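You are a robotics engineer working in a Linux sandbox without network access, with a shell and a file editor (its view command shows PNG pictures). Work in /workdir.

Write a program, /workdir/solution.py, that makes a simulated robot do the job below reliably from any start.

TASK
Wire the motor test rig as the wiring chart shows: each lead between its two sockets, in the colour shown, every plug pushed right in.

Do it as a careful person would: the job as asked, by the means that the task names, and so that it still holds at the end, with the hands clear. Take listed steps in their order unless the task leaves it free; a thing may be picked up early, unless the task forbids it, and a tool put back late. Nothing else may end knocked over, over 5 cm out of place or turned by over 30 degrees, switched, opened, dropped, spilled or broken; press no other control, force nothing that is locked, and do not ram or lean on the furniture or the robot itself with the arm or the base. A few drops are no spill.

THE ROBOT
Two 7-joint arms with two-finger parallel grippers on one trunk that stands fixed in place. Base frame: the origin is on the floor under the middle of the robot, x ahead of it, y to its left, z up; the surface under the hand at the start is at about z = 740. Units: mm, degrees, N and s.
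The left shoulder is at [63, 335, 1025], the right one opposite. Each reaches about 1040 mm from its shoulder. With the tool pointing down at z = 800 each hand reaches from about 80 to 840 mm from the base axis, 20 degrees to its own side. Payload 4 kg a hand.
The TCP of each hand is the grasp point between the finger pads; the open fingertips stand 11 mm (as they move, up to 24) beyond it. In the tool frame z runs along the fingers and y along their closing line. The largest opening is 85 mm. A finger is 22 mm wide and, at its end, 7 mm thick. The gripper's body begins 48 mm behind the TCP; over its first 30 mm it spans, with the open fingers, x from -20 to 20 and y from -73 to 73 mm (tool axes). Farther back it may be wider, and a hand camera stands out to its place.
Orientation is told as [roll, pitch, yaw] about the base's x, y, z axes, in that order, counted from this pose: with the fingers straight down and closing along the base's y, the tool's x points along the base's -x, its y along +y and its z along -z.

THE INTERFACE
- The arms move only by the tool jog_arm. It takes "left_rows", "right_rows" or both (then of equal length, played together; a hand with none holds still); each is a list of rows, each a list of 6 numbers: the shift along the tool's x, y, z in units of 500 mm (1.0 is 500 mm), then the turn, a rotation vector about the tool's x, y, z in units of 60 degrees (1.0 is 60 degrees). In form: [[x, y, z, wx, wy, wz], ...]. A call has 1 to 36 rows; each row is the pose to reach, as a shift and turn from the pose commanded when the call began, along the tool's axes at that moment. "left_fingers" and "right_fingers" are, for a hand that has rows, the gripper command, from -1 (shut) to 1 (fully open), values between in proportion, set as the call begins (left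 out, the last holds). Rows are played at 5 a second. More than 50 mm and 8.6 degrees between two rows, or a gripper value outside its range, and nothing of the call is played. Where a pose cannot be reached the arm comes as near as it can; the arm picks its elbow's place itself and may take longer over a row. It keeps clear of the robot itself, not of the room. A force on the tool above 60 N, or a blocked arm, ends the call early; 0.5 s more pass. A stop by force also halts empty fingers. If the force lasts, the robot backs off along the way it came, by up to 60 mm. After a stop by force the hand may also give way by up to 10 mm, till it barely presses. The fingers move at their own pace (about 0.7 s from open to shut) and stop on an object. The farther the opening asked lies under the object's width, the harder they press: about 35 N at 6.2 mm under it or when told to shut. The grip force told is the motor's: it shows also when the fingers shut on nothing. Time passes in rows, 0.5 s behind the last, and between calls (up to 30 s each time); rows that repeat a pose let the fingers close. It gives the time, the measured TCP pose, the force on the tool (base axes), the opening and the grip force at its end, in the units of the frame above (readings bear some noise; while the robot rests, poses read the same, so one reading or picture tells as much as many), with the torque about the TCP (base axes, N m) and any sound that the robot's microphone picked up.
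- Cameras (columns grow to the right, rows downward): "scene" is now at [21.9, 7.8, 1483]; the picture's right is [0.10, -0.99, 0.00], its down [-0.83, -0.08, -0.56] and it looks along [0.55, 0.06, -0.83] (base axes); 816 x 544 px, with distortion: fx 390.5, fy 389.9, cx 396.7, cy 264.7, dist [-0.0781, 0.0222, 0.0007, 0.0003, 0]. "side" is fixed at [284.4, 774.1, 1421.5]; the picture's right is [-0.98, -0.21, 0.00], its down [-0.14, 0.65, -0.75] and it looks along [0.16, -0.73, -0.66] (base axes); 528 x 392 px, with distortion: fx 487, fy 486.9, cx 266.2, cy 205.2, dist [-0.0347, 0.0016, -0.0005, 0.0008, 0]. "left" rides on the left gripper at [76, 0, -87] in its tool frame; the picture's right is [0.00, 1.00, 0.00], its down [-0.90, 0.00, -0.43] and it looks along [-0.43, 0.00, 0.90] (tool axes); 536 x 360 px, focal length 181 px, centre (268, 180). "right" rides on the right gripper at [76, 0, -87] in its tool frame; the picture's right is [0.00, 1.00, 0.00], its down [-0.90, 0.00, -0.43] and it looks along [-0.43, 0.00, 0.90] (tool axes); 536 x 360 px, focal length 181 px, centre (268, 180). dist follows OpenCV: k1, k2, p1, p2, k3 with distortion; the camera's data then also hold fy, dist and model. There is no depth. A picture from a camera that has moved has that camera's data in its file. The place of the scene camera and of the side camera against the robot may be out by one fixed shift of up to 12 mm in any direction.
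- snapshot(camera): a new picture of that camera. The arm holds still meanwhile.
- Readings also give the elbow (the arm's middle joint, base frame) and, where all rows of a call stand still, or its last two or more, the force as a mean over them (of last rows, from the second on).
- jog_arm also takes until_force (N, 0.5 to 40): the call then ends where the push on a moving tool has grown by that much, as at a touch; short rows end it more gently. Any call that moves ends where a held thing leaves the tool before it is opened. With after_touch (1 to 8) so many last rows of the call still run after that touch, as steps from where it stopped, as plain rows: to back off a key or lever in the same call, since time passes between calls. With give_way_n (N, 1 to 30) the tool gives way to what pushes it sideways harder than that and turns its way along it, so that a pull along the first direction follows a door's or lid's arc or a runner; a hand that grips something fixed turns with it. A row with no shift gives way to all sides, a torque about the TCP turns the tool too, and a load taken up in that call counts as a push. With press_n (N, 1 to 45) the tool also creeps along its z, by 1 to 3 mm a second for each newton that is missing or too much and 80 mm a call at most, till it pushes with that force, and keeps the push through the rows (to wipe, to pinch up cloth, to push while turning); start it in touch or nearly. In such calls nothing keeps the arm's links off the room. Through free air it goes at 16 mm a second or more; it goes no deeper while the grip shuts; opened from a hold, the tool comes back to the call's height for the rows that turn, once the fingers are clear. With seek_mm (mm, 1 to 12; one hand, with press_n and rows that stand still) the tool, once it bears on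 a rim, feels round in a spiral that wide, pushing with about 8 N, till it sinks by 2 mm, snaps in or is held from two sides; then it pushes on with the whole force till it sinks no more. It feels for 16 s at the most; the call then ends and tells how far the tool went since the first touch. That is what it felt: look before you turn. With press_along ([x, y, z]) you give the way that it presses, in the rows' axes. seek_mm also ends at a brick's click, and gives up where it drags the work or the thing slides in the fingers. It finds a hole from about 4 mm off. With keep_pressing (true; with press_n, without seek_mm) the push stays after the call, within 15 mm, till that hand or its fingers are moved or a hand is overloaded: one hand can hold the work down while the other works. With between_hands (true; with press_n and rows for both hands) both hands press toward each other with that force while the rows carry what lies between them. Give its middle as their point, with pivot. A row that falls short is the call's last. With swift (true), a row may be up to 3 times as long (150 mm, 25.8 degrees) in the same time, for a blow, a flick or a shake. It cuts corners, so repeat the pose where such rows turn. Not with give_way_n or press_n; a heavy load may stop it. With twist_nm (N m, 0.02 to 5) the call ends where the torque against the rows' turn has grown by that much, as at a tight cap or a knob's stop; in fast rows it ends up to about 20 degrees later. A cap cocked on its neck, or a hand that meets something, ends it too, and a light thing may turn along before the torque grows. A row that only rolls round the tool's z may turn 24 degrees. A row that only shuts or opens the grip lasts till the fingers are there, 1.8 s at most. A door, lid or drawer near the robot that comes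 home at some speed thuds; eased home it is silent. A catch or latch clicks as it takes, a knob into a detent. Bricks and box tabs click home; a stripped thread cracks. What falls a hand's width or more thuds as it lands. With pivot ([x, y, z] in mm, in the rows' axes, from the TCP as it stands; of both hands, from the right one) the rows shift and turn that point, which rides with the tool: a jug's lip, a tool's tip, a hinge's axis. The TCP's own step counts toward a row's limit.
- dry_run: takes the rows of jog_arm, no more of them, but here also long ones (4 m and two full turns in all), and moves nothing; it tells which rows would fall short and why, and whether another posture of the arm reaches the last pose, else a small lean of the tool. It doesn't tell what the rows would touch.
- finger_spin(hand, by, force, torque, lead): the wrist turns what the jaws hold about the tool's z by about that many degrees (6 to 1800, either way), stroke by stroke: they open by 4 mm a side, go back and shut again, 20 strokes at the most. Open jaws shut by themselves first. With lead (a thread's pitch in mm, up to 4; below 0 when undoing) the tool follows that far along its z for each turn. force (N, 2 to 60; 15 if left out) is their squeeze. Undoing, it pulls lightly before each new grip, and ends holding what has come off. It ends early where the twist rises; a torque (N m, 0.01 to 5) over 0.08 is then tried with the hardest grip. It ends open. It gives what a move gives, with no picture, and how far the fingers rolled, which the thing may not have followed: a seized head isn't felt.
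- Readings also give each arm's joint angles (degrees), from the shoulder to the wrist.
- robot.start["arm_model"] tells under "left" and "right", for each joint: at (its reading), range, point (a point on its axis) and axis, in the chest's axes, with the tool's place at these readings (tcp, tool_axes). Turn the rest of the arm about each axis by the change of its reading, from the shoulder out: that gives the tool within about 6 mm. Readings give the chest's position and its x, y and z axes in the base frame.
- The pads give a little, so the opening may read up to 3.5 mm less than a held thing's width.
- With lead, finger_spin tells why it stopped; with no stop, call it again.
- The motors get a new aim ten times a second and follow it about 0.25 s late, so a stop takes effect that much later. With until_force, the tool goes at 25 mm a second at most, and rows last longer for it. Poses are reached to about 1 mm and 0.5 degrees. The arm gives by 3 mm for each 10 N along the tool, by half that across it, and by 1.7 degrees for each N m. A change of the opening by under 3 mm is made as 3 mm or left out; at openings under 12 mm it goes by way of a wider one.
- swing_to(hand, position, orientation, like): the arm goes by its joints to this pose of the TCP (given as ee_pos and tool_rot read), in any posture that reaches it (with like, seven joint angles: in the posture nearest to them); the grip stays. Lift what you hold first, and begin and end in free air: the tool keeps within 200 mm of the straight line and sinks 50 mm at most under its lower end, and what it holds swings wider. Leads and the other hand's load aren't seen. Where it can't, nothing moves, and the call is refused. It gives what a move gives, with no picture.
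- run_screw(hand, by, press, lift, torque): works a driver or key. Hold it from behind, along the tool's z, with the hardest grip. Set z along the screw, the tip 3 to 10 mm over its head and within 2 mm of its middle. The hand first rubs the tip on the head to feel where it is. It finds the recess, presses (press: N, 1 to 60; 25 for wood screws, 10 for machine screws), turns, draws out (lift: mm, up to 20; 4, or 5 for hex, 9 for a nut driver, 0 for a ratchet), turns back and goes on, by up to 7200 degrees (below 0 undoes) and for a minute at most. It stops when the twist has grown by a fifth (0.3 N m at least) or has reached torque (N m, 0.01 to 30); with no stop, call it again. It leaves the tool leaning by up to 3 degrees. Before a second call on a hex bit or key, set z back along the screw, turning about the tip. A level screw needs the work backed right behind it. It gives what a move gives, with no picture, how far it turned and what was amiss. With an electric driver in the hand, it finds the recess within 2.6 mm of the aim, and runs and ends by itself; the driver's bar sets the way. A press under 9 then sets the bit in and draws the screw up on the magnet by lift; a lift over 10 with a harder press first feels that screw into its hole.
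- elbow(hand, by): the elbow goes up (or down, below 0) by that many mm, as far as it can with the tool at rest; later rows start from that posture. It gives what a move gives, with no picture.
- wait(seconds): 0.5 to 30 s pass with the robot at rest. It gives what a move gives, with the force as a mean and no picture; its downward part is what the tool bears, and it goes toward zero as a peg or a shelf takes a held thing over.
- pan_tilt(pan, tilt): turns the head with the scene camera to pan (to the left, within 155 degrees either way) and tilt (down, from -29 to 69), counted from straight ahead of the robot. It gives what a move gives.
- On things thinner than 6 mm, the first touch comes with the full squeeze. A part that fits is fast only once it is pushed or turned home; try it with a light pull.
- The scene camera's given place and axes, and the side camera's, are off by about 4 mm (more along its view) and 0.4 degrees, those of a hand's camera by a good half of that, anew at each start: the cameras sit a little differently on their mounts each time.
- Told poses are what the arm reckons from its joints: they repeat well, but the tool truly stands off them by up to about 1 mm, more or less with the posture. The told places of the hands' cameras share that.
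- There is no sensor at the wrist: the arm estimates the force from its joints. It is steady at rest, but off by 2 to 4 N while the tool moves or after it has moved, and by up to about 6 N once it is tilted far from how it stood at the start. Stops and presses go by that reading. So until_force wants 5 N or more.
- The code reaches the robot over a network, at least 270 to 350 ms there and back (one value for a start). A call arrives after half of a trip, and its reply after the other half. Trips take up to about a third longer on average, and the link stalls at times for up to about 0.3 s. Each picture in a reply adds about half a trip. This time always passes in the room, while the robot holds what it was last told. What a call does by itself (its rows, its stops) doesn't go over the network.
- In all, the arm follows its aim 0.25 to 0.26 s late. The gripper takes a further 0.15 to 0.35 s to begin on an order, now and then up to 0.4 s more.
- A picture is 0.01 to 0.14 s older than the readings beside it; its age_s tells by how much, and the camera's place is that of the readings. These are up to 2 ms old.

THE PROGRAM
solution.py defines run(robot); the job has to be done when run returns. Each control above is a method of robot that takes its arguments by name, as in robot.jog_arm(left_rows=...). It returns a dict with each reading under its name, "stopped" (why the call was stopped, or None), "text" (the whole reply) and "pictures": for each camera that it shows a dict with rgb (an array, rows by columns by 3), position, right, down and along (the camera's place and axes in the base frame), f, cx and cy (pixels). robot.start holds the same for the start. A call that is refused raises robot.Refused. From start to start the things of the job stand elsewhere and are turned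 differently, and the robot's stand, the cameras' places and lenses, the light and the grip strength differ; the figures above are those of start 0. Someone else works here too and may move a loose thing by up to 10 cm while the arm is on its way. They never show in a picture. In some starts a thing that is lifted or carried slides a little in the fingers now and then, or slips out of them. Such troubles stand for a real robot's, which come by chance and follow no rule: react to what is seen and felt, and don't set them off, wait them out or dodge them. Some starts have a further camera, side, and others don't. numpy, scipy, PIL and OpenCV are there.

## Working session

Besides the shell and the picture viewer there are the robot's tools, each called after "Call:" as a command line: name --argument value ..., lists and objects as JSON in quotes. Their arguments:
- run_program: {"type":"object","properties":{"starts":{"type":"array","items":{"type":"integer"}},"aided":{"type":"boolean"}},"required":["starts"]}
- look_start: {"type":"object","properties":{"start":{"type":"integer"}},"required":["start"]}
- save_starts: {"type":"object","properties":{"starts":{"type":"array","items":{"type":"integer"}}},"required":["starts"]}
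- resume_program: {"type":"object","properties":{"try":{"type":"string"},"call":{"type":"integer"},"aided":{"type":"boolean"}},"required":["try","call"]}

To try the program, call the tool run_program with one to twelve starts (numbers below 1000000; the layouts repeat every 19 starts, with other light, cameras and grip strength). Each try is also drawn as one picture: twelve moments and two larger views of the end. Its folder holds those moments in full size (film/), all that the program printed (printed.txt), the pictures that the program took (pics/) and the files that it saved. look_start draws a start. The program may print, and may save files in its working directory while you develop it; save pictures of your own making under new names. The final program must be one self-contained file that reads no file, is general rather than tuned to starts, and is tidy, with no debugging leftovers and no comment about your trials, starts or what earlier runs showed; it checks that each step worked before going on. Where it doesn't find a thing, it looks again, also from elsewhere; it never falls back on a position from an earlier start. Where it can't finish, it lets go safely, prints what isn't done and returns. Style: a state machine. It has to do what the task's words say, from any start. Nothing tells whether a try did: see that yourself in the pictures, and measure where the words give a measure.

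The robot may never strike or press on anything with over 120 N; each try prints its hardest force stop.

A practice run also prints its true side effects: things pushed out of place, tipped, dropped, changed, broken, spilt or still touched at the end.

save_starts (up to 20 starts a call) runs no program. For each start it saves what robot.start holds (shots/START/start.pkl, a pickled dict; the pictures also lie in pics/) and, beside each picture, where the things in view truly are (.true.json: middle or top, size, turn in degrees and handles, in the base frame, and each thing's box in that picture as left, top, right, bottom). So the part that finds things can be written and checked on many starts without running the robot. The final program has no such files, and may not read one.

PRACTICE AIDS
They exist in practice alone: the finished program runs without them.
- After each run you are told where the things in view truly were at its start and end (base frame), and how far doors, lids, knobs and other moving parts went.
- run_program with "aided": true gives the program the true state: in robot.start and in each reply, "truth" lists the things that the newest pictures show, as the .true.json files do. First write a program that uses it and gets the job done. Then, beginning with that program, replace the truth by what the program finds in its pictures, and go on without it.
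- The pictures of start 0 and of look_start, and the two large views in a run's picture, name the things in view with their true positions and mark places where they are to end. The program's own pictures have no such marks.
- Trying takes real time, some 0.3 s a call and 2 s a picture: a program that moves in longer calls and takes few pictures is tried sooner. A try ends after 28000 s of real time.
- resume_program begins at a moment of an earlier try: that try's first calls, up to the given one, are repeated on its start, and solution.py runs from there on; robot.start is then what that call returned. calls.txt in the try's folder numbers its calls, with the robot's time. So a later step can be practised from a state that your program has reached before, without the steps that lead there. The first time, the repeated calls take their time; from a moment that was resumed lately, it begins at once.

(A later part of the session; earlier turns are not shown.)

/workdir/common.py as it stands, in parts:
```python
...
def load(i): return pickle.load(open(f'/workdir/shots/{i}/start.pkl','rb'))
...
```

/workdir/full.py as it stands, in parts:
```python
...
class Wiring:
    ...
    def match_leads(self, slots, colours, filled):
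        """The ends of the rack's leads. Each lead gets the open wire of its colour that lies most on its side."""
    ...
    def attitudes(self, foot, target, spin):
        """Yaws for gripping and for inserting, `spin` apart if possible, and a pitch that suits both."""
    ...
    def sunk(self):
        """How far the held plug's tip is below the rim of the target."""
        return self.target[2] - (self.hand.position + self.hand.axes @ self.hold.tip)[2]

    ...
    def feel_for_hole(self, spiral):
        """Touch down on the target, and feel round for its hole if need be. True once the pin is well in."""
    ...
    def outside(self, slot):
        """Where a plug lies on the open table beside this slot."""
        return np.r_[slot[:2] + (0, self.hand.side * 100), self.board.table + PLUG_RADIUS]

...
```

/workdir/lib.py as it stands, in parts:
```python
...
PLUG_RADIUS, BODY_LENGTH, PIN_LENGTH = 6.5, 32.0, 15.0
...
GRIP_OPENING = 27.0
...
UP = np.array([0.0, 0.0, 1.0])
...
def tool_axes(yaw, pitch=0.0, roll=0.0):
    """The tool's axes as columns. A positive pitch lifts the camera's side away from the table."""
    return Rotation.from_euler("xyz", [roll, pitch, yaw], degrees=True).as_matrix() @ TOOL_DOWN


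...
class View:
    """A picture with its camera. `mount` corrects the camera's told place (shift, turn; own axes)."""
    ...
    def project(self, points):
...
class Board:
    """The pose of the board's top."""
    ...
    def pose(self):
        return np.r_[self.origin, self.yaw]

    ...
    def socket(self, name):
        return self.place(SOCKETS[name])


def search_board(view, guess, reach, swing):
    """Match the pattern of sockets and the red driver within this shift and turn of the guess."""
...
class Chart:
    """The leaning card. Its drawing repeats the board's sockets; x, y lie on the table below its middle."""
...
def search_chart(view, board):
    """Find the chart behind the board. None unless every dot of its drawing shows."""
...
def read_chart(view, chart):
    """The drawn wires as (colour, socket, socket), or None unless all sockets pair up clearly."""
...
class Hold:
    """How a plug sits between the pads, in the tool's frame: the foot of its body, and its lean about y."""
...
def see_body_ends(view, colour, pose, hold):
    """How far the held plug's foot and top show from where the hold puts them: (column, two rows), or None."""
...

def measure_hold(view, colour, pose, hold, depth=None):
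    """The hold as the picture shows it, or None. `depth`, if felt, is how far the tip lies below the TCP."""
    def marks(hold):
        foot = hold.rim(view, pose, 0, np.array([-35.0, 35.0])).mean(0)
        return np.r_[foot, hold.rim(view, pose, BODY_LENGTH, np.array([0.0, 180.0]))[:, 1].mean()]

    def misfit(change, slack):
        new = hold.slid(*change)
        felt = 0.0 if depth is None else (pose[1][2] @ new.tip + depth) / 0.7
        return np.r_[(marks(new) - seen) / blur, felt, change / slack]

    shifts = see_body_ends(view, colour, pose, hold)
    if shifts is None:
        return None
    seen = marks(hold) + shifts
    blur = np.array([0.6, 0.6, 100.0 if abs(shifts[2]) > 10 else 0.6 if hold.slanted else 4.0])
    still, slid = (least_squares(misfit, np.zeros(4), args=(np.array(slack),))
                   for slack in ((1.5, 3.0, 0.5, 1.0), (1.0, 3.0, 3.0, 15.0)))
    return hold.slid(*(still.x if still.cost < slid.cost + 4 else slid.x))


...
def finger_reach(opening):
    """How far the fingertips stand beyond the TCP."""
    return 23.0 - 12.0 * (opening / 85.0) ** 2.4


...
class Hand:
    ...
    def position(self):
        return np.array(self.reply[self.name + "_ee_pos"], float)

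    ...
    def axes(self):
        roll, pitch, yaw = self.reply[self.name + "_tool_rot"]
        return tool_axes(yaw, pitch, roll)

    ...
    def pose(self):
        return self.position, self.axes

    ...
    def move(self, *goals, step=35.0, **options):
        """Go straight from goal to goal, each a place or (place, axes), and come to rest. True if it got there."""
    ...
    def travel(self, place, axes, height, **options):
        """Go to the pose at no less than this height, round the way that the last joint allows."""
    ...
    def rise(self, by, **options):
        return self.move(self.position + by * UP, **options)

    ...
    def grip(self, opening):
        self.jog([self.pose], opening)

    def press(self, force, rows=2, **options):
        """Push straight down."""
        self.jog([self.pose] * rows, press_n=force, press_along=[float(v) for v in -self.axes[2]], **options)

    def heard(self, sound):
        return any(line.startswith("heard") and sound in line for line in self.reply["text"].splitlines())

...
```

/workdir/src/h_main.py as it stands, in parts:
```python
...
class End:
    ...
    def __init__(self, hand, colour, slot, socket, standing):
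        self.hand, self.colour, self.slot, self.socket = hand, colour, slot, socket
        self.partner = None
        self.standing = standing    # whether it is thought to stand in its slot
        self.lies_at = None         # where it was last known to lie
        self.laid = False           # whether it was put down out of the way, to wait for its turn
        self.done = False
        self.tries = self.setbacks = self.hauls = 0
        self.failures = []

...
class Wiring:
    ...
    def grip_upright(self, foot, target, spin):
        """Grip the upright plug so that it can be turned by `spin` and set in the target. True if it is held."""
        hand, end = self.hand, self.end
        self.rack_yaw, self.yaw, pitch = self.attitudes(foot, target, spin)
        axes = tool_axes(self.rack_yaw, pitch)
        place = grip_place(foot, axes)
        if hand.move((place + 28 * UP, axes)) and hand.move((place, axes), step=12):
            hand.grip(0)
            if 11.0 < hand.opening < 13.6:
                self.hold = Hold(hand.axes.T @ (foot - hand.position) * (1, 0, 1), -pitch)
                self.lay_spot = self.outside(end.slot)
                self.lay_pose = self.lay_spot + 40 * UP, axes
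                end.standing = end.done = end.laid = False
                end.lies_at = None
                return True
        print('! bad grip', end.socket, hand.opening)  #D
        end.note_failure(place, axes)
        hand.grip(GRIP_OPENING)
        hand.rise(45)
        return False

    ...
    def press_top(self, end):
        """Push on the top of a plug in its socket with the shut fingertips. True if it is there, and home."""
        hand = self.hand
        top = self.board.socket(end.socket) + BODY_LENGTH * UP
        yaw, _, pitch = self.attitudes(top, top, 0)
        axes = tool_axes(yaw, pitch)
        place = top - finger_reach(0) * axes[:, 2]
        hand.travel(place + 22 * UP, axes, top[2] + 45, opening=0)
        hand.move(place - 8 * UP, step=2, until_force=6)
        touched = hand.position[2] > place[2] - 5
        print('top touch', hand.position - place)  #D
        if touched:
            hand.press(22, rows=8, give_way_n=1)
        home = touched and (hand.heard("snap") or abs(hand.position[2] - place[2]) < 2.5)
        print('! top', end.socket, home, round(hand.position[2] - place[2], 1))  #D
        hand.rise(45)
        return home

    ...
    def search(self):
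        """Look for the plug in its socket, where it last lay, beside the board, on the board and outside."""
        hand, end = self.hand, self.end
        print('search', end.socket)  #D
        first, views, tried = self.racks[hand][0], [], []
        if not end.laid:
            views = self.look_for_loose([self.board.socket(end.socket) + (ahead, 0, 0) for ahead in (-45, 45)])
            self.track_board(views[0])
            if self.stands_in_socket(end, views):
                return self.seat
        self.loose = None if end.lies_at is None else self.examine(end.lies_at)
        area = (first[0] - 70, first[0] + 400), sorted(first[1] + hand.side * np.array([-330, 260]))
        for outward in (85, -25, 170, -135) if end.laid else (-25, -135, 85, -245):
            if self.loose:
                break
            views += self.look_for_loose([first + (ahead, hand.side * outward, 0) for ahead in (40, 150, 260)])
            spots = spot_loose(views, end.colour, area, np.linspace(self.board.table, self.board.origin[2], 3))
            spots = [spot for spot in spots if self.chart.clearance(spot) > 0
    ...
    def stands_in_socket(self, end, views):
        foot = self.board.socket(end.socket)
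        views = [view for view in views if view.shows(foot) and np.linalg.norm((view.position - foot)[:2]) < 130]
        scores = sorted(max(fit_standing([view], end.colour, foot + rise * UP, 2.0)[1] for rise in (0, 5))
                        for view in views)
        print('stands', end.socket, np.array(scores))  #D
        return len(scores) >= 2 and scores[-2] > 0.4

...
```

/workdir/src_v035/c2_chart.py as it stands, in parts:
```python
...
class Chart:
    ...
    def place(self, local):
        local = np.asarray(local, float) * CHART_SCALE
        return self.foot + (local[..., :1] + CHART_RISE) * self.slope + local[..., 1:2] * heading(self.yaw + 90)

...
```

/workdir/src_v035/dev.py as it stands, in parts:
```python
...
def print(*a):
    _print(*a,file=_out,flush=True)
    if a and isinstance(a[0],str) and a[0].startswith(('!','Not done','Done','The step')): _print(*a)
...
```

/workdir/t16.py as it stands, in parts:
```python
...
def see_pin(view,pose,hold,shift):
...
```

View /workdir/v/a.png

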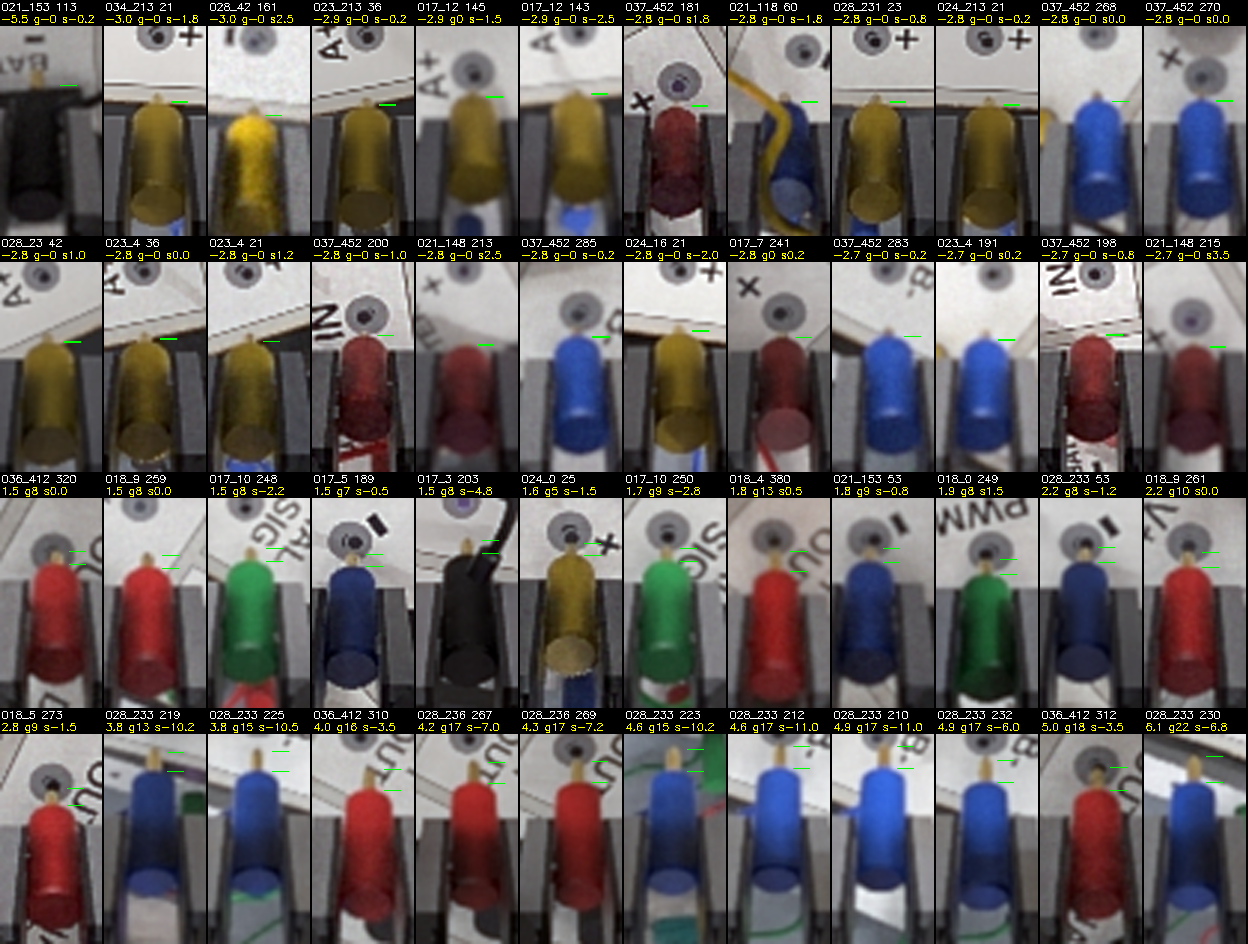

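```bash
cd /workdir && python - <<'E'
import re
p='src/d2_held.py'; s=open(p).read()
old=s[s.index('def measure_hold('):]
new='''def see_pin(view, pose, hold, shift):
    """How many pixels of the brass pin show past the body's foot, or None if it isn't plain to see."""
    tones = np.sqrt(view.rgb / view.white)
    lengths = np.arange(1.75, 18, 0.25)
    rim = hold.rim(view, pose, 0, np.array([-45.0, -35, -12, -6, 0, 6, 12, 35, 45])) + shift
    columns, rows = np.moveaxis(rim[:, None] - lengths[:, None] * [0, 1], -1, 0)
    brass = ndimage.map_coordinates(tones[..., :2].mean(2) - tones[..., 2], [rows, columns], order=1, mode="nearest")
    ridge = brass[2:7].mean(0) - brass[[0, 1, 7, 8]].mean(0)
    gain = np.cumsum(np.clip(ridge / max(0.035, ridge[:10].max() / 2) - 1, -1, 1))
    return lengths[np.argmax(gain)] if gain.max() > 1 and not hold.slanted else None


def measure_hold(view, colour, pose, hold, depth=None):
    """The hold as the picture shows it, or None. `depth`, if felt, is how far the tip lies below the TCP."""
    def marks(hold):
        foot = hold.rim(view, pose, 0, np.array([-35.0, 35.0])).mean(0)
        top = hold.rim(view, pose, BODY_LENGTH, np.array([0.0, 180.0]))[:, 1].mean()
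        tip = view.project(pose[0] + pose[1] @ (hold.tip + hold.across))
        return np.r_[foot, top, hold.rim(view, pose, 0, np.zeros(1))[0, 1] - tip[1]]

    def misfit(change, slack):
        new = hold.slid(*change)
        felt = 0.0 if depth is None else (pose[1][2] @ new.tip + depth) / 0.7
        return np.r_[(marks(new) - seen) / blur, felt, change / slack]

    shifts = see_body_ends(view, colour, pose, hold)
    if shifts is None:
        return None
    pin = see_pin(view, pose, hold, shifts[:2])
    seen = np.r_[marks(hold)[:3] + shifts, pin or 0.0]
    blur = np.array([0.6, 0.6, 100.0 if abs(shifts[2]) > 10 else 0.6 if hold.slanted else 4.0, 0.9 if pin else np.inf])
    still, slid = (least_squares(misfit, np.zeros(4), args=(np.array(slack),))
                   for slack in ((1.5, 3.0, 0.5, 1.0), (1.0, 3.0, 3.0, 15.0)))
    return hold.slid(*(still.x if still.cost < slid.cost + 4 else slid.x))


'''
s=s.replace(old,new); open(p,'w').write(s)
E
tail -c 200 src_v035/d2_held.py | od -c | tail -3; ./mk.sh dev.py; cat > t17.py <<'E'
from common import *
import lib, importlib.util
sp=importlib.util.spec_from_file_location('old','solution_v035.py'); old=importlib.util.module_from_spec(sp); sp.loader.exec_module(old)
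np.set_printoptions(suppress=True,precision=1,linewidth=200)
D=pickle.load(open('held2.pkl','rb')); res=[]
for j,d in enumerate(D):
    row=[]
    for m in (old,lib):
        v=m.View(d['pic'],d['mount'],d['white']); hold=m.Hold(d['foot'],d['lean'])
        m.see_body_ends=lambda *a:d['shifts']
        h=m.measure_hold(v,d['col'],d['pose'],hold); row.append(np.r_[(h.tip-hold.tip)[[0,2]],h.lean-hold.lean])
    res.append(row)
    if np.abs(row[0]-row[1]).max()>1 or abs(row[1][2])>3: print(d['r'],d['i'],d['k'],d['name'],d['prev'],d['shifts'],'old',row[0],'new',row[1])
res=np.array(res); print(np.percentile(np.abs(res[:,0]-res[:,1]),[50,90,99],axis=0))
E
python t17.py
```

```text
0000260   o   s   t       +       4       e   l   s   e       s   l   i
0000300   d   .   x   )   )  \n  \n  \n
0000310
017_start3 203 0 GND carry [ 1.2 -4.8 19.8] old [3.8 0.2 0.5] new [5.2 1.9 6.9]
018_start5 273 1 OUT carry [ 1.5 -1.5 -0.2] old [1.2 0.1 0.2] new [ 4.5 -1.3  7.4]
023_start207 239 0 SIG carry [-0.5 -5.   4.5] old [ 9.4 -1.4 14.3] new [4.1 0.1 1. ]
023_start23 51 0 MOTOR 1 - carry [ 1.5  7.  -5.2] old [-10.9  -1.3 -16.5] new [-10.9  -1.3 -16.5]
023_start23 54 1 MOTOR 1 - carry [ 1.8  5.5 -3. ] old [ -8.4  -1.1 -12.7] new [ -8.4  -1.1 -12.7]
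023_start23 66 0 MOTOR 1 - insert [ 2.2  5.5 20. ] old [ -8.   -1.3 -12.1] new [ -8.   -1.3 -12.1]
023_start23 218 0 MOTOR 1 - carry [-1.5 -4.2  7. ] old [ 9.6 -2.4 15.2] new [ 9.6 -2.4 15.2]
023_start23 220 1 MOTOR 1 - carry [-2.  -4.2  8.8] old [10.5 -3.2 17. ] new [10.5 -3.2 17. ]
028_start233 210 0 B- carry [  1.8 -11.  -10.2] old [16.7 -0.3 23.5] new [14.6  1.7 19.5]
028_start233 212 1 B- carry [  1.8 -11.   -9.8] old [13.   3.5 16.7] new [13.6  2.9 17.8]
028_start233 217 0 B- insert [  2.2 -12.2  -8.8] old [15.4  2.7 20.1] new [11.2  6.8 12.7]
028_start233 219 1 B- insert [  1.2 -10.2   8.2] old [19.8 -4.5 30.3] new [13.7  1.2 18.5]
028_start233 223 0 B- insert [  1.  -10.2  -1. ] old [15.4 -0.  21.7] new [13.8  1.5 18.6]
028_start233 225 1 B- insert [  1.5 -10.5  -9.2] old [12.4  3.4 16. ] new [12.3  3.6 15.7]
028_start233 230 0 B- insert [ 1.  -6.8  3.2] old [11.8 -1.1 17.5] new [13.3 -2.3 20.4]
028_start233 232 1 B- insert [ 1.  -6.   4.2] old [11.  -1.4 16.7] new [11.2 -1.5 17. ]
028_start236 267 0 OUT carry [ 0.5 -7.  -4.8] old [ 8.8  2.2 11.8] new [10.4  0.8 14.7]
028_start236 269 1 OUT carry [ 0.  -7.2 -4.8] old [ 9.2  2.2 12.3] new [10.6  0.9 15. ]
036_start412 310 0 OUT carry [ 1.2 -3.5 13. ] old [2.8 0.1 0.4] new [ 7.7 -1.8 12.2]
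036_start412 312 0 OUT carry [ 0.8 -3.5 -2.5] old [2.8 0.1 0.4] new [ 8.4 -2.  13.5]
[[0.  0.  0. ]
 [0.1 0.  0.2]
 [0.2 0.1 0.5]]
```

```bash
cd /workdir && sed -n 1,45p src/c2_chart.py; sed -n 1,30p runs/037_start412/log.txt | cut -c1-200; grep -n -A3 "===== read_rack" runs/037_start412/log.txt | cut -c1-200; grep "^RESULT" runs/037_start412/log.txt; python - <<'E'
p='/workdir/src/h_main.py'; s=open(p).read()
def rep(a,b):
    global s
    assert s.count(a)==1,a
    s=s.replace(a,b)
rep('''        self.done = False
        self.tries''','''        self.fallen = False         # whether its socket was felt to be empty since it was set in
        self.done = False
        self.tries''')
rep("end.standing = end.done = end.laid = False","end.standing = end.done = end.laid = end.fallen = False")
rep('''        touched = hand.position[2] > place[2] - 5
        print('top touch', hand.position - place)  #D
        if touched:
            hand.press(22, rows=8, give_way_n=1)
        home = touched and (hand.heard("snap") or abs(hand.position[2] - place[2]) < 2.5)
''','''        print('top touch', hand.position - place)  #D
        if hand.position[2] > place[2] - 5:
            hand.press(22, rows=8, give_way_n=1)
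        end.fallen = hand.position[2] <= place[2] - 5
        home = not end.fallen and (hand.heard("snap") or abs(hand.position[2] - place[2]) < 2.5)
''')
rep('''            if self.stands_in_socket(end, views):
                return self.seat''','''            if not end.fallen and self.stands_in_socket(end, views):
                return self.seat''')
open(p,'w').write(s)
E
```

```text
# --------------------------------------------------------------------------------------- the chart

class Chart:
    """The leaning card. Its drawing repeats the board's sockets; x, y lie on the table below its middle."""

    def __init__(self, x, y, z, yaw, lean=CHART_LEAN):
        self.foot, self.yaw, self.lean = np.array([x, y, z], float), float(yaw), float(lean)
        self.slope = np.cos(np.radians(lean)) * UP + np.sin(np.radians(lean)) * heading(yaw)

    def place(self, local):
        local = np.asarray(local, float) * CHART_SCALE
        return self.foot + (local[..., :1] + CHART_RISE) * self.slope + local[..., 1:2] * heading(self.yaw + 90)

    def clearance(self, points):
        """How far the points lie in front of the card."""
        return (np.asarray(points, float) - self.foot) @ np.cross(self.slope, heading(self.yaw + 90))


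def ink_dots(view, chart, local, step):
    """A map of dot-sized marks on the card."""
    paper = view.sample(view.rgb.min(2), chart.place(local)).astype(np.float32) + 5
    size = int(22 / step) | 1
    ink = 1 - paper / cv2.morphologyEx(paper, cv2.MORPH_CLOSE, np.ones((size, size)))
    size = int(7 / step) | 1
    return cv2.morphologyEx(np.clip(ink, 0, 0.65), cv2.MORPH_OPEN, np.ones((size, size))) / 0.65


def search_chart(view, board):
    """Find the chart behind the board. None unless every dot of its drawing shows."""
    step, dots = 2.5, np.array(list(SOCKETS.values()))
    local = level_grid((-200, 260), (-450, 450), 0, step)[..., :2]
    best = (-np.inf,)
    for behind in range(140, 420, 45):
        for yaw in range(-32, 33, 4):
            chart = Chart(board.origin[0] + behind, board.origin[1], board.table, yaw)
            ink = cv2.blur(ink_dots(view, chart, local, step), (3, 3))
            score = sum(ndimage.shift(ink, -np.round(dot / step), order=0) for dot in dots)
            i = np.unravel_index(np.argmax(score), score.shape)
            if score[i] > best[0]:
                best = (score[i], chart, local[i])
    _, chart, shift = best
    patch = level_grid((-20, 20.1), (-20, 20.1), 0, 1.0)[..., :2]
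    middles = []
    for dot in dots + shift:
        weight = ink_dots(view, chart, dot + patch, 1.0) ** 2 * (np.linalg.norm(patch, axis=-1) < 10)
===== study_chart None
  #1 3.9 l [350.1, 479.7, 1029.2] [-0.1, 0.0, 79.8] F [-0.2, -1.3, 0.5] o 85.1 j7 128  
  #2 swing_to left [350.0, 480.0, 1030.0] [0.0, 0.0, 80.0] [-27.0, 5.0, 0.0, 105.0, 0.0, 70.0, 127.0]
  #3 9.3 r [349.8, -479.9, 1030.1] [0.0, -0.2, -80.2] F [1.9, -1.6, 0.2] o 85.1 j7 108  
  #4 swing_to right [350.0, -480.0, 1030.0] [0.0, 0.0, -80.0] [-27.0, 5.0, 0.0, 105.0, 0.0, 70.0, 127.0]
  #5 snapshot scene
chart None [ 537. -102.  774.    0.] 8
===== survey None
  #6 24.8 l [577.8, 19.6, 904.0] [0.0, 0.3, 30.3] F [-0.3, -1.4, 1.6] o 85.1 j7 110  
  #7 snapshot left
[ 546.96 -100.42  766.78   -0.81] 14
  #8 27.8 l [556.5, -70.6, 856.7] [0.1, 19.9, 45.1] F [1.3, -0.8, 0.8] o 85.1 j7 100  
  #9 snapshot left
[ 544.9  -102.24  767.31   -0.83] 14
  #10 31.0 l [537.0, -35.4, 847.0] [19.9, 0.1, 69.8] F [-0.4, -1.4, 1.8] o 85.1 j7 72  
  #11 snapshot left
[ 543.74 -100.24  767.91   -0.8 ] 10
  #12 34.2 l [564.0, 74.9, 898.1] [-0.2, -0.1, 89.8] F [0.3, -1.0, 0.6] o 85.1 j7 59  
  #13 snapshot left
[ 545.62 -101.8   766.72   -0.78] 7
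mount [-1.76  2.6  -6.26  0.06 -0.02  0.01] [ 547.36 -102.27  773.64   -0.82] white [221.37 184.74 177.1 ]
===== read_rack None
  #14 snapshot left
[426.97  80.03 757.64] [706.92  79.41 757.64] ['yellow', 'blue', 'black', 'red'] [0.75 0.69 0.81 0.87 0.85 0.81 0.8  0.85]
===== choose None
===== find MOTOR 1 +
  #15 39.3 l [434.2, 92.2, 839.2] [-0.2, 0.1, 60.2] F [0.8, -0.4, 0.9] o 27.4 j7 76 {'fingers': -0.36} 
  #16 snapshot left
plug [426.99  80.55 757.64] [ 0.01  0.52 -0.  ] 0.79 cord 90.0
===== pick MOTOR 1 +
22:===== read_rack None
23-  #14 snapshot left
24-[426.97  80.03 757.64] [706.92  79.41 757.64] ['yellow', 'blue', 'black', 'red'] [0.75 0.69 0.81 0.87 0.85 0.81 0.8  0.85]
25-===== choose None
--
294:===== read_rack None
295-  #154 snapshot right
296-[ 426.8  -271.09  758.  ] [ 707.52 -270.82  758.  ] ['yellow', 'blue', 'green', 'red'] [0.68 0.65 0.81 0.83 0.76 0.74 0.78 0.79]
297-===== choose None
RESULT MOTOR 1 + True 15.3 miss [-0.05  0.33 -0.  ] bias [0. 0. 0.]
RESULT A+ True 15.3 miss [-0.9  -0.22 -0.02] bias [-0.03  0.17 -0.  ]
RESULT MOTOR 1 - True 15.1 miss [-0.11  0.48 -0.  ] bias [-0.05  0.   -0.  ]
RESULT A- True 15.2 miss [-0.1   0.38 -0.  ] bias [-0.11  0.17 -0.  ]
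RESULT GND True 14.9 miss [-0.48  0.1  -0.  ] bias [-0.16  0.33 -0.  ]
RESULT BATTERY - True 15.1 miss [0.32 0.07 0.  ] bias [-0.18  0.38 -0.  ]
RESULT BATTERY + True 15.1 miss [ 0.11 -0.59 -0.  ] bias [-0.16  0.43 -0.  ]
RESULT IN True 15.2 miss [ 0.46 -0.26 -0.05] bias [-0.11  0.38 -0.  ]
RESULT MOTOR 2 - True 15.2 miss [-0.49 -0.23 -0.01] bias [0. 0. 0.]
RESULT B+ True 13.9 miss [ 1.76 -0.03 -0.04] bias [-0.25 -0.11 -0.  ]
RESULT MOTOR 2 + True 15.6 miss [-0.93 -0.02  0.  ] bias [ 0.   -0.15 -0.01]
RESULT B- True 15.2 miss [-0.3   0.08 -0.  ] bias [-0.25 -0.16 -0.  ]
RESULT PWM True 15.1 miss [ 0.27 -0.25 -0.  ] bias [-0.49 -0.15 -0.01]
RESULT SIG True 15.6 miss [0.31 0.15 0.  ] bias [-0.36 -0.16 -0.01]
RESULT V+ True 15.1 miss [-0.18  0.57 -0.  ] bias [-0.22 -0.15 -0.01]
RESULT OUT True 15.4 miss [ 0.11 -0.08 -0.  ] bias [-0.31 -0.11 -0.01]
```

```bash
cd /workdir && ./mk.sh dev.py && python - <<'E'
from lib import *
import json,cv2
f='runs/036_start412/pics/007_scene'; p=json.load(open(f+'.json')); p['rgb']=cv2.imread(f+'.png')[...,::-1].copy()
v=View(p); b,_=search_board(v,Board(575,0,774,0),330,30); c=search_chart(v,b); w=read_chart(v,c)
open('src/res.py','w').write(f'''# dev only: go on from a moment of try 036_start412
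_W3=Wiring
class Wiring(_W3):
    def study_chart(self):
        self.board=Board(548.08,-101.9,774.,-0.85); self.chart=Chart(*{c.foot.round(1).tolist()},{c.yaw:.2f},{c.lean:.2f}); self.wires={[tuple(map(str,x)) for x in w]}
        for hand,mount,white,a,b,cols in zip(self.hands,([-1.76,2.6,-6.26,0.06,-0.02,0.01],[-0.16,1.77,2.45,-0.13,-0.13,-0.05]),([221.37,184.74,177.1],[211.94,188.32,182.81]),([426.97,80.03,757.64],[426.8,-271.09,758.]),([706.92,79.41,757.64],[707.52,-270.82,758.]),(['yellow','blue','black','red'],['yellow','blue','green','red'])):
            hand.mount,hand.white=np.array(mount),np.array(white); self.hand=hand
            self.racks[hand]=np.linspace(a,b,8); self.ends+=self.match_leads(self.racks[hand],cols,np.ones(8,bool))
        self.unsurveyed=[]
        for e in self.ends: e.done=e.socket!='OUT'; e.standing=False
        self.end=self.ends[-1]; assert self.end.socket=='OUT'
        hand.shut=hand.opening<14; self.end.tries=1
        if hand.holding:
            self.hold=Hold((0,0,36.5),0); self.yaw=-60.7; self.rack_yaw=-95; self.lay_spot=self.outside(self.end.slot); self.lay_pose=self.lay_spot+40*UP,tool_axes(-95)
            return self.aim
        return self.choose
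''')
E
./mk.sh res.py dev.py; python -c "import solution"; cat src/res.py | head -6
```

```text
# dev only: go on from a moment of try 036_start412
_W3=Wiring
class Wiring(_W3):
    def study_chart(self):
        self.board=Board(548.08,-101.9,774.,-0.85); self.chart=Chart(*[806.6, 29.5, 740.0],3.97,29.42); self.wires=[('black', 'GND', 'BATTERY -'), ('blue', 'MOTOR 2 +', 'B-'), ('red', 'IN', 'BATTERY +'), ('red', 'V+', 'OUT'), ('blue', 'MOTOR 1 -', 'A-'), ('green', 'PWM', 'SIG'), ('yellow', 'MOTOR 1 +', 'A+'), ('yellow', 'MOTOR 2 -', 'B+')]
        for hand,mount,white,a,b,cols in zip(self.hands,([-1.76,2.6,-6.26,0.06,-0.02,0.01],[-0.16,1.77,2.45,-0.13,-0.13,-0.05]),([221.37,184.74,177.1],[211.94,188.32,182.81]),([426.97,80.03,757.64],[426.8,-271.09,758.]),([706.92,79.41,757.64],[707.52,-270.82,758.]),(['yellow','blue','black','red'],['yellow','blue','green','red'])):
```

Call:
resume_program --try "036_start412" --call 265

```text
start 412: the program ran to its end; ended at 634 s after 30 calls; force stops 1, the hardest at 60 N; side effects: none; picture: runs/038_start412/film.png
truly, at the start (base frame, mm): yellow lead middle [446.0, 183.0, 748.0]; yellow plug middle [426.0, 80.0, 766.0], turned 90.0 degrees; yellow plug middle [466.0, 80.0, 766.0], turned 90.0 degrees; blue lead middle [526.0, 183.0, 748.0]; blue plug middle [506.0, 80.0, 766.0], turned 90.0 degrees; blue plug middle [546.0, 80.0, 766.0], turned 90.0 degrees; black lead middle [606.0, 183.0, 748.0]; black plug middle [586.0, 80.0, 766.0], turned 90.0 degrees; black plug middle [626.0, 80.0, 766.0], turned 90.0 degrees; red lead middle [686.0, 183.0, 748.0]; red plug middle [666.0, 80.0, 766.0], turned 90.0 degrees; red plug middle [706.0, 80.0, 766.0], turned 90.0 degrees; yellow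 lead middle [446.0, -372.0, 748.0]; yellow plug middle [426.0, -270.0, 766.0], turned -90.0 degrees; yellow plug middle [466.0, -270.0, 766.0], turned -90.0 degrees; blue lead middle [526.0, -373.0, 748.0]
truly, at the end (base frame, mm): yellow lead middle [451.0, 66.0, 765.0]; yellow plug middle [496.0, -1.0, 783.0], turned 161.0 degrees; yellow plug middle [548.0, -2.0, 783.0], turned 161.0 degrees; blue lead middle [464.0, 40.0, 770.0]; blue plug middle [495.0, -45.0, 783.0], turned 116.0 degrees; blue plug middle [547.0, -46.0, 783.0], turned 119.0 degrees; black lead middle [551.0, 55.0, 770.0]; black plug middle [595.0, -46.0, 783.0], turned 124.0 degrees; black plug middle [640.0, -3.0, 782.0], turned 127.0 degrees; red lead middle [621.0, 26.0, 783.0]; red plug middle [639.0, -47.0, 783.0], turned 116.0 degrees; red plug middle [639.0, -97.0, 783.0], turned 112.0 degrees; yellow lead middle [456.0, -249.0, 766.0]; yellow plug middle [493.0, -201.0, 783.0], turned -165.0 degrees; yellow plug middle [546.0, -158.0, 783.0], turned -134.0 degrees; blue lead middle [458.0, -263.0, 767.0]
! no hole OUT -5.3
! top OUT True 1.4
Done: every lead is wired.
```

Call:
resume_program --try "036_start412" --call 285

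```text
start 412: the program ran to its end; ended at 799 s after 68 calls; force stops 0; side effects: none; picture: runs/039_start412/film.png
truly, at the start (base frame, mm): yellow lead middle [446.0, 183.0, 748.0]; yellow plug middle [426.0, 80.0, 766.0], turned 90.0 degrees; yellow plug middle [466.0, 80.0, 766.0], turned 90.0 degrees; blue lead middle [526.0, 183.0, 748.0]; blue plug middle [506.0, 80.0, 766.0], turned 90.0 degrees; blue plug middle [546.0, 80.0, 766.0], turned 90.0 degrees; black lead middle [606.0, 183.0, 748.0]; black plug middle [586.0, 80.0, 766.0], turned 90.0 degrees; black plug middle [626.0, 80.0, 766.0], turned 90.0 degrees; red lead middle [686.0, 183.0, 748.0]; red plug middle [666.0, 80.0, 766.0], turned 90.0 degrees; red plug middle [706.0, 80.0, 766.0], turned 90.0 degrees; yellow lead middle [446.0, -372.0, 748.0]; yellow plug middle [426.0, -270.0, 766.0], turned -90.0 degrees; yellow plug middle [466.0, -270.0, 766.0], turned -90.0 degrees; blue lead middle [526.0, -373.0, 748.0]
truly, at the end (base frame, mm): yellow lead middle [451.0, 66.0, 765.0]; yellow plug middle [496.0, -1.0, 783.0], turned 160.0 degrees; yellow plug middle [548.0, -2.0, 783.0], turned 161.0 degrees; blue lead middle [464.0, 40.0, 770.0]; blue plug middle [495.0, -45.0, 783.0], turned 116.0 degrees; blue plug middle [547.0, -46.0, 783.0], turned 119.0 degrees; black lead middle [551.0, 55.0, 770.0]; black plug middle [595.0, -46.0, 783.0], turned 124.0 degrees; black plug middle [640.0, -3.0, 782.0], turned 127.0 degrees; red lead middle [621.0, 26.0, 783.0]; red plug middle [639.0, -47.0, 783.0], turned 116.0 degrees; red plug middle [639.0, -97.0, 783.0], turned 112.0 degrees; yellow lead middle [456.0, -249.0, 766.0]; yellow plug middle [493.0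, -201.0, 783.0], turned -165.0 degrees; yellow plug middle [546.0, -158.0, 783.0], turned -133.0 degrees; blue lead middle [458.0, -263.0, 767.0]
! top OUT False -8.2
! OUT slanted
! stood OUT 15
Done: every lead is wired.
```

```bash
cd /workdir && sed -n 1,60p runs/038_start412/log.txt | cut -c1-250 | head -52; echo ......; grep -v "^  #\|^rings" runs/039_start412/log.txt | cut -c1-220 | head -60; ls runs/038_start412/pics | grep png | tr '\n' ' '
```

```text
===== study_chart None
===== aim OUT
  #1 snapshot right
rings 1 [ 0.09 -0.32  0.   -0.  ]
aim (array([ 7.11,  1.29, -1.89]), 11.4)
  #2 584.6 r [636.4, -140.2, 833.8] [-0.2, -11.2, -60.4] F [0.5, 0.6, -0.7] o 12.9 j7 82 {'l_force': 12} 
  #3 snapshot right
rings 1 [ 0.06  0.17 -0.    0.  ]
aim (array([ 0.93,  0.91, -0.05]), -0.3)
===== insert OUT
  #4 586.6 r [637.0, -140.5, 829.5] [-0.2, -11.2, -60.9] F [0.7, -0.4, 0.5] o 12.9 j7 81 {'l_force': 12} 
  #5 588.2 r [636.9, -140.4, 829.5] [-0.2, -11.2, -60.9] F [0.8, -0.7, 0.4] o 12.9 j7 81 {'l_force': 6} row 4 (right): the force on the tool changed by as much as w
touch -5.3
! no hole OUT -5.3
  #6 589.9 r [637.1, -140.8, 873.1] [0.3, -11.1, -60.9] F [-0.4, -1.1, 0.3] o 12.9 j7 83  
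===== aim OUT
  #7 snapshot right
rings 1 [-0.02  0.07 -0.    0.  ]
aim (array([-3.96, -0.7 ,  5.08]), -3.8)
  #8 593.0 r [636.7, -139.0, 839.0] [-0.1, -7.6, -60.4] F [-1.0, -0.9, -1.3] o 12.9 j7 84 {'l_force': 12} 
  #9 snapshot right
rings 1 [ 0.36 -0.02  0.    0.  ]
aim (array([-0.46,  0.19, -0.01]), 0.4)
===== insert OUT
  #10 595.1 r [636.7, -139.1, 834.1] [-0.1, -7.6, -60.9] F [-0.4, -0.4, -1.4] o 12.9 j7 84 {'l_force': 12} 
  #11 597.5 r [637.5, -139.7, 825.1] [-0.1, -8.0, -60.9] F [0.5, -2.0, -0.4] o 12.9 j7 83 {'l_force': 6} row 8 (right): the force on the tool changed by as much as w
touch 3.5
  #12 599.1 r [637.1, -139.2, 821.6] [0.1, -8.0, -60.9] F [-2.1, -2.7, 6.1] o 12.9 j7 83 {'press_n': 10, 'e_way_n': 1} 
direct 7.0
  #13 601.6 r [636.8, -138.8, 821.3] [0.4, -8.5, -60.9] F [-2.2, -2.5, 19.9] o 12.9 j7 82 {'press_n': 20, 'e_way_n': 1} 
RESULT OUT False 7.3 miss [ 0.01  0.16 -0.  ] bias [0. 0. 0.]
  #14 603.9 r [636.7, -138.7, 821.3] [0.4, -8.6, -60.9] F [-1.4, -2.5, 0.0] o 27.0 j7 82 {'fingers': -0.36} 
  #15 605.5 r [633.9, -140.9, 856.4] [-0.4, -8.0, -60.8] F [0.2, -1.0, -1.6] o 27.0 j7 84  
===== seat OUT
  #16 608.1 r [639.8, -141.6, 851.3] [0.1, -0.2, -60.3] F [-1.0, -1.0, 0.0] o 0.0 j7 91 {'fingers': -1.0} 
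  #17 611.4 r [641.0, -141.4, 836.6] [0.4, -0.2, -60.2] F [0.3, 0.4, -0.4] o 0.0 j7 90 {'l_force': 6} row 12 (right): the force on the tool changed by as much as 
top touch [ 1.   -0.04  7.6 ]
  #18 613.5 r [639.9, -141.0, 830.4] [-0.1, -0.4, -60.2] F [-1.2, 0.7, -0.4] o 0.0 j7 90 {'press_n': 22, 'e_way_n': 1} heard: snap | stops so far: 1, the hardest at 60 N | row 7 (right): the force on the tool passed its limit at 60 
! top OUT True 1.4
  #19 615.1 r [640.3, -140.7, 875.3] [0.0, -0.4, -60.2] F [0.0, 1.4, 0.2] o 6.1 j7 91  stops so far: 1, the hardest at 60 N
===== choose OUT
===== inspect None
  #20 618.6 r [487.7, -222.0, 843.4] [0.1, -0.2, -89.9] F [0.1, -0.3, -0.5] o 27.0 j7 65 {'fingers': -0.36} stops so far: 1, the hardest at 60 N
  #21 snapshot right
  #22 621.3 r [567.9, -223.5, 843.4] [0.1, 0.3, -89.9] F [-1.1, -1.2, -0.3] o 27.0 j7 68 {'fingers': -0.36} stops so far: 1, the hardest at 60 N
  #23 snapshot right
  #24 623.9 r [647.6, -225.0, 844.4] [0.0, -0.1, -90.5] F [-0.5, -0.1, -0.1] o 27.0 j7 71 {'fingers': -0.36} stops so far: 1, the hardest at 60 N
  #25 snapshot right
  #26 626.4 r [638.7, -164.0, 844.1] [0.0, 0.0, -89.9] F [-1.2, -2.1, -1.6] o 27.0 j7 66 {'fingers': -0.36} stops so far: 1, the hardest at 60 N
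  #27 snapshot right
rings 0 [0. 0. 0. 0.]
stands OUT [0.85 0.88 0.89]
......
===== study_chart None
===== choose OUT
===== search OUT
search OUT
searched [ 68. -42.   0.   0.] 0 0
stands OUT [0.46 0.58]
===== seat OUT
top touch [ 0.09 -0.14 -8.2 ]
! top OUT False -8.2
===== choose OUT
===== search OUT
search OUT
searched [ 68. -42.   0.   0.] 0 0
fits [(array([ 642.29, -144.4 ,  780.68]), 0, 1.18)]
examine [ 642.29 -144.4   780.68] 1.18 (array([ 635.75, -140.72,  780.86]), 151, 0)
===== pick_loose OUT
grip OUT slanted 20 yaw 151 pitch -20 opening 26 crowd 0 plug [ 642. -144.  781.] 151 0
! OUT slanted
down [ 0.55 -0.09  0.61] False
===== stand OUT
stand [ 707.52 -270.82  758.  ] -130 0 [-19.05   0.    28.37] -70
slanted (array([-0.14, -0.17, -0.11]), -69.7) [-0.21 -0.17 -0.  ]
touch -0.3
sought 14.9
! stood OUT 15
===== choose OUT
===== find OUT
plug [ 708.03 -270.21  758.  ] [ 0.72  0.77 -0.  ] 0.77 cord 280.0
===== pick OUT
===== carry OUT
===== aim OUT
aim (array([0.21, 1.87, 0.02]), -0.0)
aim (array([ 0.01, -0.75,  0.01]), -0.1)
===== insert OUT
touch 4.6
direct 9.3
RESULT OUT True 15.3 miss [-0.44 -0.18 -0.  ] bias [0. 0. 0.]
===== choose OUT
===== inspect None
stands OUT [0.88 0.9  0.91]
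===== choose None
===== finish None
Done: every lead is wired.
311_right.png 313_right.png 317_right.png 319_right.png 332_right.png 334_right.png 336_right.png 338_right.png 341_scene.png 
```

```bash
cd /workdir && cat > src/x4.py <<'E'
# dev only: leave every plug for the fingertip push, to compare ways of pushing
_W4=Wiring
class Wiring(_W4):
    def choose(self):
        if sum(e.done for e in self.ends)>=6: return self.finish
        return super().choose()
    def insert(self):
        hand=self.hand
        if not self.feel_for_hole(4): return super().insert()
        print('! early snap',hand.heard('snap'),round(self.sunk(),1))
        hand.grip(GRIP_OPENING); hand.rise(50)
        return self.seat
    def press_top(self,end):
        hand=self.hand; k=self.ends.index(end)
        top=self.board.socket(end.socket)+BODY_LENGTH*UP
        yaw,_,pitch=self.attitudes(top,top,0); axes=tool_axes(yaw,pitch)
        place=top-finger_reach(0)*axes[:,2]
        hand.travel(place+22*UP,axes,top[2]+45,opening=0)
        hand.move(place-8*UP,step=2,until_force=6)
        z0=hand.position[2]-place[2]
        if k%3==0:
            for f in (12,14,16,18,20,22):
                hand.press(f,rows=6,give_way_n=1)
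                if hand.heard('snap'): break
        else:
            f='B%d'%(k%3)
            hand.move(np.r_[hand.position[:2],place[2]-8],step=1.5,until_force=26,**({'give_way_n':1} if k%3==1 else {}))
        print('! push',end.socket,f,'from',round(z0,1),'snap',hand.heard('snap'),'at',(hand.position-place).round(1),'F',hand.reply[hand.name+'_wrist_force'],hand.reply['stopped'])
        hand.rise(45)
        return True
E
./mk.sh x4.py dev.py; python -c "import solution"
```

```text
(no output)
```

Call:
run_program --starts '[412,441,417]' --aided true

```text
start 412: the program ran to its end; ended at 298 s after 130 calls; force stops 0; side effects: none; picture: runs/040_start412/film.png
truly, at the start (base frame, mm): yellow lead middle [446.0, 183.0, 748.0]; yellow plug middle [426.0, 80.0, 766.0], turned 90.0 degrees; yellow plug middle [466.0, 80.0, 766.0], turned 90.0 degrees; blue lead middle [526.0, 183.0, 748.0]; blue plug middle [506.0, 80.0, 766.0], turned 90.0 degrees; blue plug middle [546.0, 80.0, 766.0], turned 90.0 degrees; black lead middle [606.0, 183.0, 748.0]; black plug middle [586.0, 80.0, 766.0], turned 90.0 degrees; black plug middle [626.0, 80.0, 766.0], turned 90.0 degrees; red lead middle [686.0, 183.0, 748.0]; red plug middle [666.0, 80.0, 766.0], turned 90.0 degrees; red plug middle [706.0, 80.0, 766.0], turned 90.0 degrees; yellow lead middle [446.0, -372.0, 748.0]; yellow plug middle [426.0, -270.0, 766.0], turned -90.0 degrees; yellow plug middle [466.0, -270.0, 766.0], turned -90.0 degrees; blue lead middle [526.0, -373.0, 748.0]
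truly, at the end (base frame, mm): yellow lead middle [450.0, 64.0, 766.0]; yellow plug middle [496.0, -1.0, 783.0], turned 161.0 degrees; yellow plug middle [548.0, -2.0, 787.0], turned 162.0 degrees; blue lead middle [463.0, 39.0, 771.0]; blue plug middle [495.0, -45.0, 789.0], turned 116.0 degrees; blue plug middle [547.0, -46.0, 783.0], turned 116.0 degrees; black lead middle [554.0, 57.0, 770.0]; black plug middle [595.0, -46.0, 787.0], turned 125.0 degrees; black plug middle [640.0, -3.0, 788.0], turned 126.0 degrees; red lead middle [686.0, 183.0, 748.0]; red plug middle [666.0, 80.0, 766.0], turned 90.0 degrees; red plug middle [706.0, 80.0, 766.0], turned 90.0 degrees; yellow lead middle [446.0, -372.0, 748.0]; yellow plug middle [426.0, -270.0, 766.0], turned -90.0 degrees; yellow plug middle [466.0, -270.0, 766.0], turned -90.0 degrees; blue lead middle [526.0, -373.0, 748.0]
! early snap False 8.9
! push MOTOR 1 + 16 from 7.4 snap True at [ 0.8 -0.4  1.2] F [1.9, -1.3, 8.6] None
! early snap False 8.3
! push A+ B1 from 7.7 snap False at [-0.9  1.3  5.6] F [1.1, -1.1, 4.5] None
! early snap False 8.5
! push MOTOR 1 - B2 from 7.9 snap False at [ 1.9 -1.8  7.5] F [-3.4, 2.6, 23.0] None
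! early snap False 9.2
! push A- 16 from 7.3 snap True at [ 1.4 -0.6  1.2] F [-0.6, 0.1, 12.8] None
! early snap False 8.7
! push GND B1 from 7.5 snap False at [-1.3  0.7  5.7] F [1.0, -1.6, 5.2] None
! early snap False 9.7
! push BATTERY - B2 from 7.1 snap False at [ 1.7 -0.7  6.4] F [-1.2, 1.8, 18.2] None
Not done: no plug is home in BATTERY +, IN, OUT, SIG, V+, PWM, B+, B-, MOTOR 2 +, MOTOR 2 -

start 441: the program ran to its end; ended at 319 s after 128 calls; force stops 0; side effects: none; picture: runs/040_start441/film.png
truly, at the start (base frame, mm): yellow lead middle [496.0, 283.0, 748.0]; yellow plug middle [476.0, 180.0, 766.0], turned 90.0 degrees; yellow plug middle [516.0, 180.0, 766.0], turned 90.0 degrees; blue lead middle [576.0, 282.0, 748.0]; blue plug middle [556.0, 180.0, 766.0], turned 90.0 degrees; blue plug middle [596.0, 180.0, 766.0], turned 90.0 degrees; black lead middle [656.0, 283.0, 748.0]; black plug middle [636.0, 180.0, 766.0], turned 90.0 degrees; black plug middle [676.0, 180.0, 766.0], turned 90.0 degrees; red lead middle [736.0, 283.0, 748.0]; red plug middle [716.0, 180.0, 766.0], turned 90.0 degrees; red plug middle [756.0, 180.0, 766.0], turned 90.0 degrees; yellow lead middle [496.0, -273.0, 748.0]; yellow plug middle [476.0, -170.0, 766.0], turned -90.0 degrees; yellow plug middle [516.0, -170.0, 766.0], turned -90.0 degrees; blue lead middle [576.0, -273.0, 748.0]
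truly, at the end (base frame, mm): yellow lead middle [509.0, 164.0, 763.0]; yellow plug middle [563.0, 110.0, 783.0], turned 166.0 degrees; yellow plug middle [615.0, 107.0, 787.0], turned 162.0 degrees; blue lead middle [532.0, 153.0, 776.0]; blue plug middle [560.0, 66.0, 787.0], turned 121.0 degrees; blue plug middle [612.0, 63.0, 783.0], turned 130.0 degrees; black lead middle [616.0, 159.0, 770.0]; black plug middle [660.0, 60.0, 787.0], turned 129.0 degrees; black plug middle [706.0, 101.0, 787.0], turned 140.0 degrees; red lead middle [736.0, 283.0, 748.0]; red plug middle [716.0, 180.0, 766.0], turned 90.0 degrees; red plug middle [756.0, 180.0, 766.0], turned 90.0 degrees; yellow lead middle [496.0, -273.0, 748.0]; yellow plug middle [476.0, -170.0, 766.0], turned -90.0 degrees; yellow plug middle [516.0, -170.0, 766.0], turned -90.0 degrees; blue lead middle [576.0, -273.0, 748.0]
! early snap False 10.3
! push MOTOR 1 + 14 from 5.8 snap True at [ 0.8 -0.3  0.5] F [-1.4, 1.2, 13.1] None
! early snap False 9.5
! push A+ B1 from 5.5 snap False at [-0.8  0.3  4.7] F [1.2, 0.9, 3.0] None
! early snap False 9.5
! push MOTOR 1 - B2 from 6.2 snap False at [ 1.8 -0.9  5.6] F [-5.3, 2.7, 18.7] None
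! early snap False 8.5
! push A- 16 from 6.5 snap True at [ 1.4 -0.8  0.5] F [-0.7, -0.1, 16.1] None
! early snap False 10.4
! push GND B1 from 6.0 snap False at [-0.5  0.3  5. ] F [-0.8, -1.1, 6.5] None
! early snap False 9.2
! push BATTERY - B2 from 6.4 snap False at [ 1.5 -0.4  5.1] F [-2.9, 2.8, 13.6] None
Not done: no plug is home in BATTERY +, IN, OUT, SIG, V+, PWM, B+, B-, MOTOR 2 +, MOTOR 2 -

start 417: the program ran to its end; ended at 307 s after 129 calls; force stops 0; side effects: none; picture: runs/040_start417/film.png
truly, at the start (base frame, mm): yellow lead middle [346.0, 183.0, 748.0]; yellow plug middle [326.0, 80.0, 766.0], turned 90.0 degrees; yellow plug middle [366.0, 80.0, 766.0], turned 90.0 degrees; blue lead middle [426.0, 183.0, 748.0]; blue plug middle [406.0, 80.0, 766.0], turned 90.0 degrees; blue plug middle [446.0, 80.0, 766.0], turned 90.0 degrees; black lead middle [506.0, 183.0, 748.0]; black plug middle [486.0, 80.0, 766.0], turned 90.0 degrees; black plug middle [526.0, 80.0, 766.0], turned 90.0 degrees; red lead middle [586.0, 183.0, 748.0]; red plug middle [566.0, 80.0, 766.0], turned 90.0 degrees; red plug middle [606.0, 80.0, 766.0], turned 90.0 degrees; yellow lead middle [346.0, -372.0, 748.0]; yellow plug middle [326.0, -270.0, 766.0], turned -90.0 degrees; yellow plug middle [366.0, -270.0, 766.0], turned -90.0 degrees; blue lead middle [426.0, -373.0, 748.0]
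truly, at the end (base frame, mm): yellow lead middle [336.0, 66.0, 762.0]; yellow plug middle [385.0, 3.0, 782.0], turned 159.0 degrees; yellow plug middle [437.0, 1.0, 782.0], turned 152.0 degrees; blue lead middle [373.0, 56.0, 779.0]; blue plug middle [383.0, -41.0, 787.0], turned 113.0 degrees; blue plug middle [435.0, -43.0, 783.0], turned 114.0 degrees; black lead middle [445.0, 60.0, 770.0]; black plug middle [483.0, -45.0, 783.0], turned 117.0 degrees; black plug middle [529.0, -2.0, 787.0], turned 121.0 degrees; red lead middle [586.0, 183.0, 748.0]; red plug middle [566.0, 80.0, 766.0], turned 90.0 degrees; red plug middle [606.0, 80.0, 766.0], turned 90.0 degrees; yellow lead middle [346.0, -372.0, 748.0]; yellow plug middle [326.0, -270.0, 766.0], turned -90.0 degrees; yellow plug middle [366.0, -270.0, 766.0], turned -90.0 degrees; blue lead middle [426.0, -373.0, 748.0]
! early snap False 10.0
! push MOTOR 1 + 16 from 5.8 snap True at [-0.2  0.4  0.4] F [0.7, -1.8, 8.9] None
! early snap False 9.1
! push A+ B1 from 6.6 snap True at [-0.1  1.2  0.7] F [1.1, -0.7, 2.5] None
! early snap False 9.0
! push MOTOR 1 - B2 from 6.2 snap False at [ 1.4 -1.5  4.7] F [-2.7, 2.3, 22.3] None
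! early snap False 9.4
! push A- 16 from 5.9 snap True at [-0.1  0.2  0.3] F [-1.6, -1.8, 10.8] None
! early snap False 10.0
! push GND B1 from 5.9 snap True at [-0.   0.8  0.5] F [0.1, -2.7, 3.5] None
! early snap False 8.5
! push BATTERY - B2 from 6.8 snap False at [ 1.8 -1.   5.2] F [-3.5, 1.7, 20.4] None
Not done: no plug is home in BATTERY +, IN, OUT, SIG, V+, PWM, B+, B-, MOTOR 2 +, MOTOR 2 -
```

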